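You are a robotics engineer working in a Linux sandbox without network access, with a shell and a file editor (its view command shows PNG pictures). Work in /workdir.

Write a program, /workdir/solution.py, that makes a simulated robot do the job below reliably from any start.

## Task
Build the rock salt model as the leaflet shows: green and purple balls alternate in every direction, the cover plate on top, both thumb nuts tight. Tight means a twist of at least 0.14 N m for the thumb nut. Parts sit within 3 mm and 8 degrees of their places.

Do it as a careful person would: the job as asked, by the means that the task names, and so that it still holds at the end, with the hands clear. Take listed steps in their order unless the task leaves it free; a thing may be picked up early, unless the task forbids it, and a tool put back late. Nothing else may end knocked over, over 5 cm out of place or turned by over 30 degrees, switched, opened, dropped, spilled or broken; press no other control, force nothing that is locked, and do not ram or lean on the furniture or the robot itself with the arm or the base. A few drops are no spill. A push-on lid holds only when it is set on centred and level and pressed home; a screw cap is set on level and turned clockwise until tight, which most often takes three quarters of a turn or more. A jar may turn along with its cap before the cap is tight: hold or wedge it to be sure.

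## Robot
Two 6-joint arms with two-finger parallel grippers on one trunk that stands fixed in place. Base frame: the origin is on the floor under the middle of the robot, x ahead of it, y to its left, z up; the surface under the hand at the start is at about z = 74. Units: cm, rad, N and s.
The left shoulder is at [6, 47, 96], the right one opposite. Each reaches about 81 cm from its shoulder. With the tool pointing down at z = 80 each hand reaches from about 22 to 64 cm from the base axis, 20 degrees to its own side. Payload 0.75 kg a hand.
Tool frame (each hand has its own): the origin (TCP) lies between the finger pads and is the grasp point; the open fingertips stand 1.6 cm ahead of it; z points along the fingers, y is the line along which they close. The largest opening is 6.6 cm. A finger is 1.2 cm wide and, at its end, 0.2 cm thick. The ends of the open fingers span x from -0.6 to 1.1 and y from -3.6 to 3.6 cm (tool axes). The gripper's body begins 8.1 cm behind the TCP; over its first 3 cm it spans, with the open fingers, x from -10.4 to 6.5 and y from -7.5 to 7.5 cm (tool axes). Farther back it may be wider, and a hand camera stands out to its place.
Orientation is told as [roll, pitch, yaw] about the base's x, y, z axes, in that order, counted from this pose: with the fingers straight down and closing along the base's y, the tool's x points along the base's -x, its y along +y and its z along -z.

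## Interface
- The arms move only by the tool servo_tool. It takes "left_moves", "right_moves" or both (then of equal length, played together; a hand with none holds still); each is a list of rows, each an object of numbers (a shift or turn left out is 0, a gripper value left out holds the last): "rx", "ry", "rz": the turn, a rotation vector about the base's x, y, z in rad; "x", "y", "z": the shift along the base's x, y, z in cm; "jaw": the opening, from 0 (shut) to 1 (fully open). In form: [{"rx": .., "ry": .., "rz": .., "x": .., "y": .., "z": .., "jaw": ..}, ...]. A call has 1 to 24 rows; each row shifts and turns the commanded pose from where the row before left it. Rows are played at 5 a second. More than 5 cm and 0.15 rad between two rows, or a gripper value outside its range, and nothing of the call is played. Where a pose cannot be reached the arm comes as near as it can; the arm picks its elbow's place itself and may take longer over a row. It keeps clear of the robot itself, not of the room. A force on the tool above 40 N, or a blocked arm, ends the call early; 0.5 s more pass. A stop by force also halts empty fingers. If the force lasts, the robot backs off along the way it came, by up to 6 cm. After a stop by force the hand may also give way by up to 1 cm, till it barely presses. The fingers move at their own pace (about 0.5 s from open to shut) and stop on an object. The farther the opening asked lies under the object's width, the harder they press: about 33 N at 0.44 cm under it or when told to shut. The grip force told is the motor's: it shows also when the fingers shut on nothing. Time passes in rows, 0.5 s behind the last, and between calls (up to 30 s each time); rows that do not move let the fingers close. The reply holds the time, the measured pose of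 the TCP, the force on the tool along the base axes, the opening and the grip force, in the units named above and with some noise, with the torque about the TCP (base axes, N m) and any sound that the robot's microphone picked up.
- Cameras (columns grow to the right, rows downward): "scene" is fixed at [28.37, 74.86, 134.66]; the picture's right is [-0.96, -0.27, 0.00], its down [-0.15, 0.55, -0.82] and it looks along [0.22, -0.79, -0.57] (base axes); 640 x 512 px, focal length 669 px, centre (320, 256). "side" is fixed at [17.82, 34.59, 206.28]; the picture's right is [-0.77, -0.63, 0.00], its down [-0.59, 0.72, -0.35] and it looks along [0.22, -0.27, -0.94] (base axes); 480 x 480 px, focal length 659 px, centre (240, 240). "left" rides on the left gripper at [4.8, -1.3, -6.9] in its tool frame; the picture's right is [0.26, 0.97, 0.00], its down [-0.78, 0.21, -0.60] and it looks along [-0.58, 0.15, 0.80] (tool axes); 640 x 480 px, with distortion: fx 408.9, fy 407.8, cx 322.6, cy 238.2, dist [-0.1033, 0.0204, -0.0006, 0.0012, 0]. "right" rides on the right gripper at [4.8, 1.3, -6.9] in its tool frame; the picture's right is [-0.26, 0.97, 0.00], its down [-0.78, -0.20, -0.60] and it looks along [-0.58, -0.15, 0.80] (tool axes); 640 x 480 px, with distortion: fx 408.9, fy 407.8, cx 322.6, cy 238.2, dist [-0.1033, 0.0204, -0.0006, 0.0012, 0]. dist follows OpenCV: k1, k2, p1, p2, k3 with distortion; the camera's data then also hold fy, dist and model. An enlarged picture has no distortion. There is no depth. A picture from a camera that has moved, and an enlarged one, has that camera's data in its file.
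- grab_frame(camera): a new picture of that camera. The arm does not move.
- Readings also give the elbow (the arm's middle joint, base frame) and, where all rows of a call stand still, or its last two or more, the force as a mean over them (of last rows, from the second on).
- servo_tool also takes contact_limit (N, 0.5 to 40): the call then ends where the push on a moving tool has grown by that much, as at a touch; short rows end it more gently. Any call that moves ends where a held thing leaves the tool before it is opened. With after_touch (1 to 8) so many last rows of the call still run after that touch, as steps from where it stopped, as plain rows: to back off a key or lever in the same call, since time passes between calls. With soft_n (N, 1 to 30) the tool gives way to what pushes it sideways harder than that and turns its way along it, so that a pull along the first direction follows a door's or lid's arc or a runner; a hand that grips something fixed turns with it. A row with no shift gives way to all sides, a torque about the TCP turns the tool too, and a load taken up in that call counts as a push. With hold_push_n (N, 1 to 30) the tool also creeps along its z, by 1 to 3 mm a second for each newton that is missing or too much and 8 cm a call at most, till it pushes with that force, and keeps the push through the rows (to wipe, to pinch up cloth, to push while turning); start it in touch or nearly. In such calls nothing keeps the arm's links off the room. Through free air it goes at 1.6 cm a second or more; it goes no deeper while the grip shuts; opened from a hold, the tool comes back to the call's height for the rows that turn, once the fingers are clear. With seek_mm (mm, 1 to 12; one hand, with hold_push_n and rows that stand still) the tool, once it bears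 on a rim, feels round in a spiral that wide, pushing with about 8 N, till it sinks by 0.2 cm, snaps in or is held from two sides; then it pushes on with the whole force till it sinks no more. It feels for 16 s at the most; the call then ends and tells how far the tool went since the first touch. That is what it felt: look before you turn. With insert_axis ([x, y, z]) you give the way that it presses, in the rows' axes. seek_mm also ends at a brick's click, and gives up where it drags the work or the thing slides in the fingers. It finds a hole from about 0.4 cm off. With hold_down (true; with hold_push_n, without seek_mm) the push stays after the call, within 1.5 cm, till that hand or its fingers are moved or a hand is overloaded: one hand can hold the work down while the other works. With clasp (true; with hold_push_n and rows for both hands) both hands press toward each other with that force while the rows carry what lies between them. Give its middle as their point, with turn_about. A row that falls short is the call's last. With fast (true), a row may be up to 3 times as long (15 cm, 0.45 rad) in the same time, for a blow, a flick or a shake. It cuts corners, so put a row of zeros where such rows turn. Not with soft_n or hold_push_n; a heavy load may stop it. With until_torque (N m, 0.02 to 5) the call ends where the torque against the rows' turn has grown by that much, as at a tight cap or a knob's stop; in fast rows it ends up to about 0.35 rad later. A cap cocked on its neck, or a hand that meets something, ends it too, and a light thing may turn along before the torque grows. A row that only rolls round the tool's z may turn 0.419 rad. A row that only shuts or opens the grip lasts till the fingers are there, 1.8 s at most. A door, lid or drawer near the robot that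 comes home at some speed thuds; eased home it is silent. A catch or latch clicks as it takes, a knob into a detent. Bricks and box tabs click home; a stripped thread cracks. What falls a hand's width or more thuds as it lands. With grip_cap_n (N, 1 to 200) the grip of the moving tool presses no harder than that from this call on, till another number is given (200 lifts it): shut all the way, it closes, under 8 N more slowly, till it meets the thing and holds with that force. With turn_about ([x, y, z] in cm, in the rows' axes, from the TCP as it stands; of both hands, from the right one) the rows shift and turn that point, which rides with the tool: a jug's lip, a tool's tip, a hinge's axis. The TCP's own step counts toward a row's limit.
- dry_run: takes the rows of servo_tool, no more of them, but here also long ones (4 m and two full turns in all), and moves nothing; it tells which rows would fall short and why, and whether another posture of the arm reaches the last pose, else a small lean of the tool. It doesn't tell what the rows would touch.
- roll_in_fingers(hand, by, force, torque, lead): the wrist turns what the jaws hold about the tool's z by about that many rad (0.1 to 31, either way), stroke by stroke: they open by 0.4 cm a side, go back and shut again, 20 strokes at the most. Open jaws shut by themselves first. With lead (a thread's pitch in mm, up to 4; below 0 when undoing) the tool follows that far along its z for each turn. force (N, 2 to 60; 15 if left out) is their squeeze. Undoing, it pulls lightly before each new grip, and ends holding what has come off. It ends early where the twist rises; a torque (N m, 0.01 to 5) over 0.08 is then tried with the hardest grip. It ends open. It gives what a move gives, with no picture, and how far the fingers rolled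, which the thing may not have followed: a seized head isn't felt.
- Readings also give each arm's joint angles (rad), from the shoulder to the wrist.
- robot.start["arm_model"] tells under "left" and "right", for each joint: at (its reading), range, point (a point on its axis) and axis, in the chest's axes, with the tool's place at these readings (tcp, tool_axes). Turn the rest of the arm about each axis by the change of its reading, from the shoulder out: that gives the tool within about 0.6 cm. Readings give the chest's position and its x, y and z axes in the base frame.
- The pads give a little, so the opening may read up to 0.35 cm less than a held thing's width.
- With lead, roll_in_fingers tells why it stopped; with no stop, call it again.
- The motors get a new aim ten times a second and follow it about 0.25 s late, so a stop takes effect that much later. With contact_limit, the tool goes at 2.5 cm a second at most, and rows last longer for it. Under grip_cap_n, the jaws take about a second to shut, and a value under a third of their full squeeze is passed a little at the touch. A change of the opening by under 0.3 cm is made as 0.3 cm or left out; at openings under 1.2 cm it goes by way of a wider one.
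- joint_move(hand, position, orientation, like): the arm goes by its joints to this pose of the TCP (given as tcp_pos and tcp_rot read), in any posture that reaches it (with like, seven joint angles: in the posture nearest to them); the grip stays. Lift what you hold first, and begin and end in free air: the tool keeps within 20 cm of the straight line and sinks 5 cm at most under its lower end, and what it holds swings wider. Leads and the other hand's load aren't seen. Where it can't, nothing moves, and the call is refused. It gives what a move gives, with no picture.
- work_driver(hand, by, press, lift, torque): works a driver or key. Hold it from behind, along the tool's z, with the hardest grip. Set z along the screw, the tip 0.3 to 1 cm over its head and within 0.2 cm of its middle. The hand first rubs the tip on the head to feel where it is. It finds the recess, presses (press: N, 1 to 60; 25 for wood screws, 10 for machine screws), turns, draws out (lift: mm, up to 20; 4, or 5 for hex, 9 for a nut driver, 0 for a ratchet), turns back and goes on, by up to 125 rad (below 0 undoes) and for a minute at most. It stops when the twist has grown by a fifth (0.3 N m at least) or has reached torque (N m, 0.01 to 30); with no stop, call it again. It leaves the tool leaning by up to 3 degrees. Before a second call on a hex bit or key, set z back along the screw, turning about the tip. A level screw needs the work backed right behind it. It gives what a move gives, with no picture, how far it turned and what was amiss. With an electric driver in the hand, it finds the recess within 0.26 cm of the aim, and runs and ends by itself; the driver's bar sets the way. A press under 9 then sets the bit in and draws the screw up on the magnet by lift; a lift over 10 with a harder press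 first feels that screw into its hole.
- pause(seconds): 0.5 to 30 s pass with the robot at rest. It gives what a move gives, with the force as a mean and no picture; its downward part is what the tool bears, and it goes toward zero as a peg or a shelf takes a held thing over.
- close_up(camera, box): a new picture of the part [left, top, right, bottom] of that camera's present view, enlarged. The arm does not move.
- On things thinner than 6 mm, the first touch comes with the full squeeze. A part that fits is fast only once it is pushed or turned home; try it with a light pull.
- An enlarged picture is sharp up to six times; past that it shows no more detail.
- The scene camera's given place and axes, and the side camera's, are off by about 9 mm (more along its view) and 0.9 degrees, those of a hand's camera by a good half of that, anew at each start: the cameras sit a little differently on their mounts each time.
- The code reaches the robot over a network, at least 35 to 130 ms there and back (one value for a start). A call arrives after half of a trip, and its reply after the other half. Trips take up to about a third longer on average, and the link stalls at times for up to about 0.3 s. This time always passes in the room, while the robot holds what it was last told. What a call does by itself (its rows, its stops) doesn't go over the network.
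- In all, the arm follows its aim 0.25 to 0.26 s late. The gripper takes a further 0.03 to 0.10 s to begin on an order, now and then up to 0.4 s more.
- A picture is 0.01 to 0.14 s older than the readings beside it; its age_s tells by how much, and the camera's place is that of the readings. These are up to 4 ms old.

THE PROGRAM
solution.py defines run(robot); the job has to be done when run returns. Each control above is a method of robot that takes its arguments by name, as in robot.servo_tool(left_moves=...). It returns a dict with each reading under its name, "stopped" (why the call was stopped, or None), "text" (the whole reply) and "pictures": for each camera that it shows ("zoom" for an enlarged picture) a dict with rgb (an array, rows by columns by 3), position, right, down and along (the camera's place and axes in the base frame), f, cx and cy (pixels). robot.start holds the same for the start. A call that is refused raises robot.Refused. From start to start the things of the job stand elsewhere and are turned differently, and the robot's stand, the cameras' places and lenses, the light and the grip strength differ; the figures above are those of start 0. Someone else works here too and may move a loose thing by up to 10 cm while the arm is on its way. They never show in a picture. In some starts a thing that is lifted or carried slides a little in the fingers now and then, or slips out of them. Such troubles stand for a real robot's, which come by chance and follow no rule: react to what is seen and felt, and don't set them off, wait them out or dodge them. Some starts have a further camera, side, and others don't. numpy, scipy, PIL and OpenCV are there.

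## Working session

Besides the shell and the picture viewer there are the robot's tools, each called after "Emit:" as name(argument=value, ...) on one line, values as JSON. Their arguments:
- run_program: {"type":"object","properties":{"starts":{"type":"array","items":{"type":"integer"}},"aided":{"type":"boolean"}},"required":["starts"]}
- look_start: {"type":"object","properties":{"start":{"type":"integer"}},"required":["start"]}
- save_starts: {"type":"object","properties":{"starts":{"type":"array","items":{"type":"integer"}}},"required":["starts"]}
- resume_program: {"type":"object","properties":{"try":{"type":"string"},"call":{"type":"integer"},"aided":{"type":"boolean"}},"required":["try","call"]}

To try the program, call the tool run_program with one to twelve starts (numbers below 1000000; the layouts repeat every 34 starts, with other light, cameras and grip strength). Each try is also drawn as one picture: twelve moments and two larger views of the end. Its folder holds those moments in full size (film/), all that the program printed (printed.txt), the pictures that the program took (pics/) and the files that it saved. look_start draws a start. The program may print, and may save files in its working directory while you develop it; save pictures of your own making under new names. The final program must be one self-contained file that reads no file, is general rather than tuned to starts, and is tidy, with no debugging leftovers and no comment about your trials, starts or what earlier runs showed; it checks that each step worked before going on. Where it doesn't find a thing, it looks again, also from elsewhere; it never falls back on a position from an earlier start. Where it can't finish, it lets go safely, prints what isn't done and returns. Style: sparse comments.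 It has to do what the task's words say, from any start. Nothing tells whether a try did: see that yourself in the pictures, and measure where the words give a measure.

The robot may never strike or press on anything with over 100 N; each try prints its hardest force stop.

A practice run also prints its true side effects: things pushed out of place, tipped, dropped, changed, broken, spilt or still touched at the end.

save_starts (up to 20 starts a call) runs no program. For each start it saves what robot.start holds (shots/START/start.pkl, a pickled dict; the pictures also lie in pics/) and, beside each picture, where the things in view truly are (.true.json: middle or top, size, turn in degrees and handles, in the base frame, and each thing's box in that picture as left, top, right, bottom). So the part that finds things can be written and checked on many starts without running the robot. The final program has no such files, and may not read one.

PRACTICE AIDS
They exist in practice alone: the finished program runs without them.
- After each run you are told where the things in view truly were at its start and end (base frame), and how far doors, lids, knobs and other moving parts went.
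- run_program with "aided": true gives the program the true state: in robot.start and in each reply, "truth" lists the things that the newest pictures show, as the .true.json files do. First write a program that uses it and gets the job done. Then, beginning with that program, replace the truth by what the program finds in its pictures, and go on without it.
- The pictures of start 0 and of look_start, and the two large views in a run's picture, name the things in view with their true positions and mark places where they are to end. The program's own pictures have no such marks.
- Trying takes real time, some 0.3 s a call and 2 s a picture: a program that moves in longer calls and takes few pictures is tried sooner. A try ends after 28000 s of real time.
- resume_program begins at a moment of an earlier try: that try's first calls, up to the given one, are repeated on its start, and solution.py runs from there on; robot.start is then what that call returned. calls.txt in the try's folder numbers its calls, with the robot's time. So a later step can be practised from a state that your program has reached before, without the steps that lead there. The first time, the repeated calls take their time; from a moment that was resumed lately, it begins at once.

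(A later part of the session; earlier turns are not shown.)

```bash
cd /workdir; ls; ls dev src runs; cat src/10_arm.py src/20_view.py
```

```text
dev
pics
runs
shots
solution.py
src
start0
dev:
a.py
b.py
c.py
cal.pkl
kin.py
lib0.py
m1.png
mont.py
sets.pkl
t.png
tile.py
vis.py

runs:
003_start1
004_start0
005_start5
006_start5
007_start5
008_start13
008_start2
008_start7
009_start13
009_start2
009_start7
010_start2
010_start7

src:
10_arm.py
20_view.py
"""Builds the rock salt model: twelve balls, the cover plate and two thumb nuts. Units: cm, rad, N."""
import itertools

import cv2
import numpy as np
from scipy.optimize import least_squares
from scipy.spatial.transform import Rotation

DEG = np.pi / 180
UP = np.array([0., 0., 1.])
TOOL_DOWN = np.diag([-1., 1., -1.])
MAX_GAP = 6.6


class Failed(Exception):
    pass


def unit(v):
    v = np.asarray(v, float)
    return v / (np.linalg.norm(v, axis=-1, keepdims=True) + 1e-12)


def norm(v):
    return np.linalg.norm(v, axis=-1)


def rot(vector):
    return Rotation.from_rotvec(vector).as_matrix()


def rotvec(matrix):
    return Rotation.from_matrix(matrix).as_rotvec()


def wrap(angle, period=2 * np.pi):
    return (angle + period / 2) % period - period / 2


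def heading(azimuth):
    return np.array([np.cos(azimuth), np.sin(azimuth), 0.])


def attitude(azimuth, tilt):
    """Tool axes with a level closing line and the fingers leaning from straight down toward azimuth."""
    return rot(UP * azimuth) @ rot([0, -tilt, 0]) @ TOOL_DOWN


def apply(matrix, vector):
    return (matrix @ vector[..., None])[..., 0]


class Arm:
    """One arm. Poses are true ones: the joint readings corrected by the calibration `cal`."""

    JOINTS = [0, 1, 3, 4, 5, 6]
    SLACK = np.array([5, 12, 5, 5, 4, 8]) * 1e-3
    # joint offsets, sag of three joints, shift and lean of the base, shift and turn of the camera
    CAL_SIGMA = np.r_[[.03] * 3, [.05] * 3, .012, .006, .004, [.3] * 3, [.003] * 2, [.6] * 3, [.008] * 3]

    def __init__(self, robot, side):
        self.robot, self.side = robot, side
        start = robot.start
        model = start["arm_model"][side]
        chest, origin = np.array(start["chest axes"]).T, np.array(start["chest position"])
        self.zero = np.array(model["at"])[self.JOINTS]
        self.limits = np.array(model["range"])[self.JOINTS]
        self.axes = unit(np.array(model["axis"])[self.JOINTS] @ chest.T)
        self.points = np.array(model["point"])[self.JOINTS] @ chest.T + origin
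        self.home = chest @ model["tcp"] + origin, rot(rotvec(chest @ np.array(model["tool_axes"]).T))
        self.shoulder = self.points[1]
        self.sign = np.sign(self.shoulder[1])
        self.cal = np.zeros(len(self.CAL_SIGMA))
        self.lag = np.zeros(6)
        self.read(start)
        camera = View(start["pictures"][side])
        p, R = self.forward(self.q)
        self.mount = R.T @ (camera.p - p), R.T @ camera.R

    def forward(self, q, jacobian=False):
        q = np.asarray(q, float)
        R, t = np.eye(3), np.zeros(3)
        axes, points = [], []
        for i, (axis, point) in enumerate(zip(self.axes, self.points)):
            axes.append(R @ axis)
            points.append(R @ point + t)
            turn = rot((q[..., i] - self.zero[i])[..., None] * axis)
            t = t + apply(R, point - turn @ point)
            R = R @ turn
        p, R = R @ self.home[0] + t, R @ self.home[1]
        if not jacobian:
            return p, R
        return p, R, np.r_[np.cross(axes, p - np.array(points)).T, np.array(axes).T]

    def true(self, q, cal=None):
        cal = self.cal if cal is None else cal
        q = np.asarray(q, float)
        pitch = np.cumsum(q[..., [1, 2, 4]], axis=-1)
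        sag = np.zeros_like(q)
        sag[..., 4] = np.cos(pitch[..., 2] - 1.57)
        sag[..., 2] = .8 * np.cos(pitch[..., 1] - 1.57) + .3 * sag[..., 4]
        sag[..., 1] = .5 * np.sin(pitch[..., 0] + .2) + .6 * sag[..., 2]
        p, R = self.forward(q + cal[:6] + sag * [0, cal[6], cal[7], 0, cal[8], 0])
        lean = rot(np.r_[cal[12:14], 0])
        return (p - self.shoulder) @ lean.T + self.shoulder + cal[9:12], lean @ R

    def eye(self, cal=None):
        """The hand camera's place and axes in the tool frame."""
        cal = self.cal if cal is None else cal
        return self.mount[0] + cal[14:17], self.mount[1] @ rot(cal[17:20])

    def inverse(self, p, R, q=None, model=None):
        q = np.array(self.q if q is None else q)
        for _ in range(40):
            at, axes = (model or self.true)(q)
            J = self.forward(q, True)[2] * np.array([1, 1, 1, 20, 20, 20])[:, None]
            miss = np.r_[p - at, 20 * rotvec(R @ axes.T)]
            if norm(miss) < 2e-3:
                break
            step = np.linalg.solve(J.T @ J + .02 * np.eye(6), J.T @ miss)
            q += step * min(1, .3 / (np.abs(step).max() + 1e-12))
        return q

    def stretch(self, p, R):
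        return norm(p - 20 * R[:, 2] - self.shoulder)

    def bearing(self, p):
        return np.arctan2(p[1] - self.shoulder[1], p[0] - self.shoulder[0])

    def read(self, reply):
        side = self.side
        self.reply = reply
        R = Rotation.from_euler("xyz", reply[side + "_tcp_rot"]).as_matrix() @ TOOL_DOWN
        joints = np.array(reply[side + "_joint angles"])[self.JOINTS]
        self.q = self.inverse(np.array(reply[side + "_tcp_pos"]), R, joints, self.forward)
        self.gap = reply[side + "_finger_gap"]
        self.force = np.array(reply[side + "_contact_force"])

    def pose(self):
        return self.true(self.q)

    def play(self, aims, gap=None, **options):
        """Leads the joints' aim through `aims`. Returns why the call was stopped, or None."""
        before, start = self.q, self.q + self.lag
        p, R = self.forward(np.array([start, *aims]))
        rows = []
        for i in range(len(aims)):
            step = np.r_[p[i + 1] - p[i], rotvec(R[i + 1] @ R[i].T)]
            parts = int(max(norm(step[:3]) / 4.9, norm(step[3:]) / .147)) + 1
            rows += [dict(zip(("x", "y", "z", "rx", "ry", "rz"), (step / parts).tolist())) for _ in range(parts)]
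        if gap is not None:
            rows[0]["jaw"] = float(np.clip(gap / MAX_GAP, 0, 1))
        for i in range(0, len(rows), 24):
            self.read(self.robot.servo_tool(**{self.side + "_moves": rows[i:i + 24]}, **options))
            if self.reply["stopped"]:
                self.lag = np.zeros(6)
                return self.reply["stopped"]
        moved = self.q - before
        self.lag = np.clip(aims[-1] - self.q, -self.SLACK, self.SLACK)
        self.lag = np.where((np.abs(moved) > .006) & (moved * (aims[-1] - start) > 0), self.drag, self.lag)

    def follow(self, path, gap=None, **options):
        """Moves along joint readings `path`, with each aim ahead by the joint's dead band."""
        aims, last, self.drag = [], self.q, self.lag
        for q in path:
            self.drag = np.where(np.abs(q - last) > 8e-4, np.sign(q - last) * self.SLACK, self.drag)
            last = np.where(np.abs(q - last) > 8e-4, q, last)
            aims.append(q + self.drag)
        return self.play(aims, gap, **options)

    def line(self, p, R, start=None, pace=3.):
        """Joint readings along a straight move that eases in and out."""
        q = self.q if start is None else start
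        p0, R0 = self.true(q)
        turn = rotvec(R @ R0.T)
        count = int(1.4 * max(norm(p - p0) / pace, norm(turn) / .13)) + 2
        path = []
        for t in (1 - np.cos(np.pi * np.arange(1, count + 1) / count)) / 2:
            q = self.inverse(p0 + t * (p - p0), rot(t * turn) @ R0, q)
            path.append(q)
        return path

    def move(self, p, R=None, pace=3., **options):
        return self.follow(self.line(np.asarray(p, float), self.pose()[1] if R is None else R, pace=pace), **options)


class View:
    """A picture with its camera's lens, place `p` and axes `R`."""

    def __init__(self, picture):
        self.image = np.asarray(picture["rgb"], np.float32)
        self.height, self.width = self.image.shape[:2]
        self.f = picture["f"]
        self.lens = np.array([[self.f, 0, picture["cx"] - .5],
                              [0, picture.get("fy", self.f), picture["cy"] - .5], [0, 0, 1]])
        self.dist = np.array(picture.get("dist", np.zeros(5)), float)
        self.p = np.array(picture["position"], float)
        self.R = rot(rotvec(np.c_[picture["right"], picture["down"], picture["along"]]))

    def rays(self, pixels):
        flat = cv2.undistortPointsIter(np.asarray(pixels, float).reshape(-1, 1, 2), self.lens, self.dist,
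                                       None, None, (3, 20, 1e-7)).reshape(-1, 2)
        return unit(np.c_[flat, np.ones(len(flat))])

    def pixels(self, local):
        """Pixels of points in the camera's frame."""
        depth = np.maximum(local[..., 2], 1e-3)
        x, y = local[..., 0] / depth, local[..., 1] / depth
        k1, k2, p1, p2, k3 = self.dist
        r = np.minimum(x * x + y * y, 2.)
        gain = 1 + r * (k1 + r * (k2 + r * k3))
        u = x * gain + 2 * p1 * x * y + p2 * (r + 2 * x * x)
        v = y * gain + p1 * (r + 2 * y * y) + 2 * p2 * x * y
        return np.stack([self.lens[0, 0] * u + self.lens[0, 2], self.lens[1, 1] * v + self.lens[1, 2]], -1)

    def local(self, points):
        return (np.asarray(points, float) - self.p) @ self.R

    def project(self, points):
        return self.pixels(self.local(points))

    def inside(self, pixels, margin=2):
        u, v = pixels[..., 0], pixels[..., 1]
        return (u > margin) & (v > margin) & (u < self.width - 1 - margin) & (v < self.height - 1 - margin)

    def sample(self, pixels, image=None):
        image = self.image if image is None else image
        grid = np.clip(pixels, -9, 9999).astype(np.float32).reshape(-1, pixels.shape[-2], 2)
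        values = cv2.remap(image, grid, None, cv2.INTER_LINEAR, borderMode=cv2.BORDER_REPLICATE)
        return values.reshape(pixels.shape[:-1] + image.shape[2:])
```

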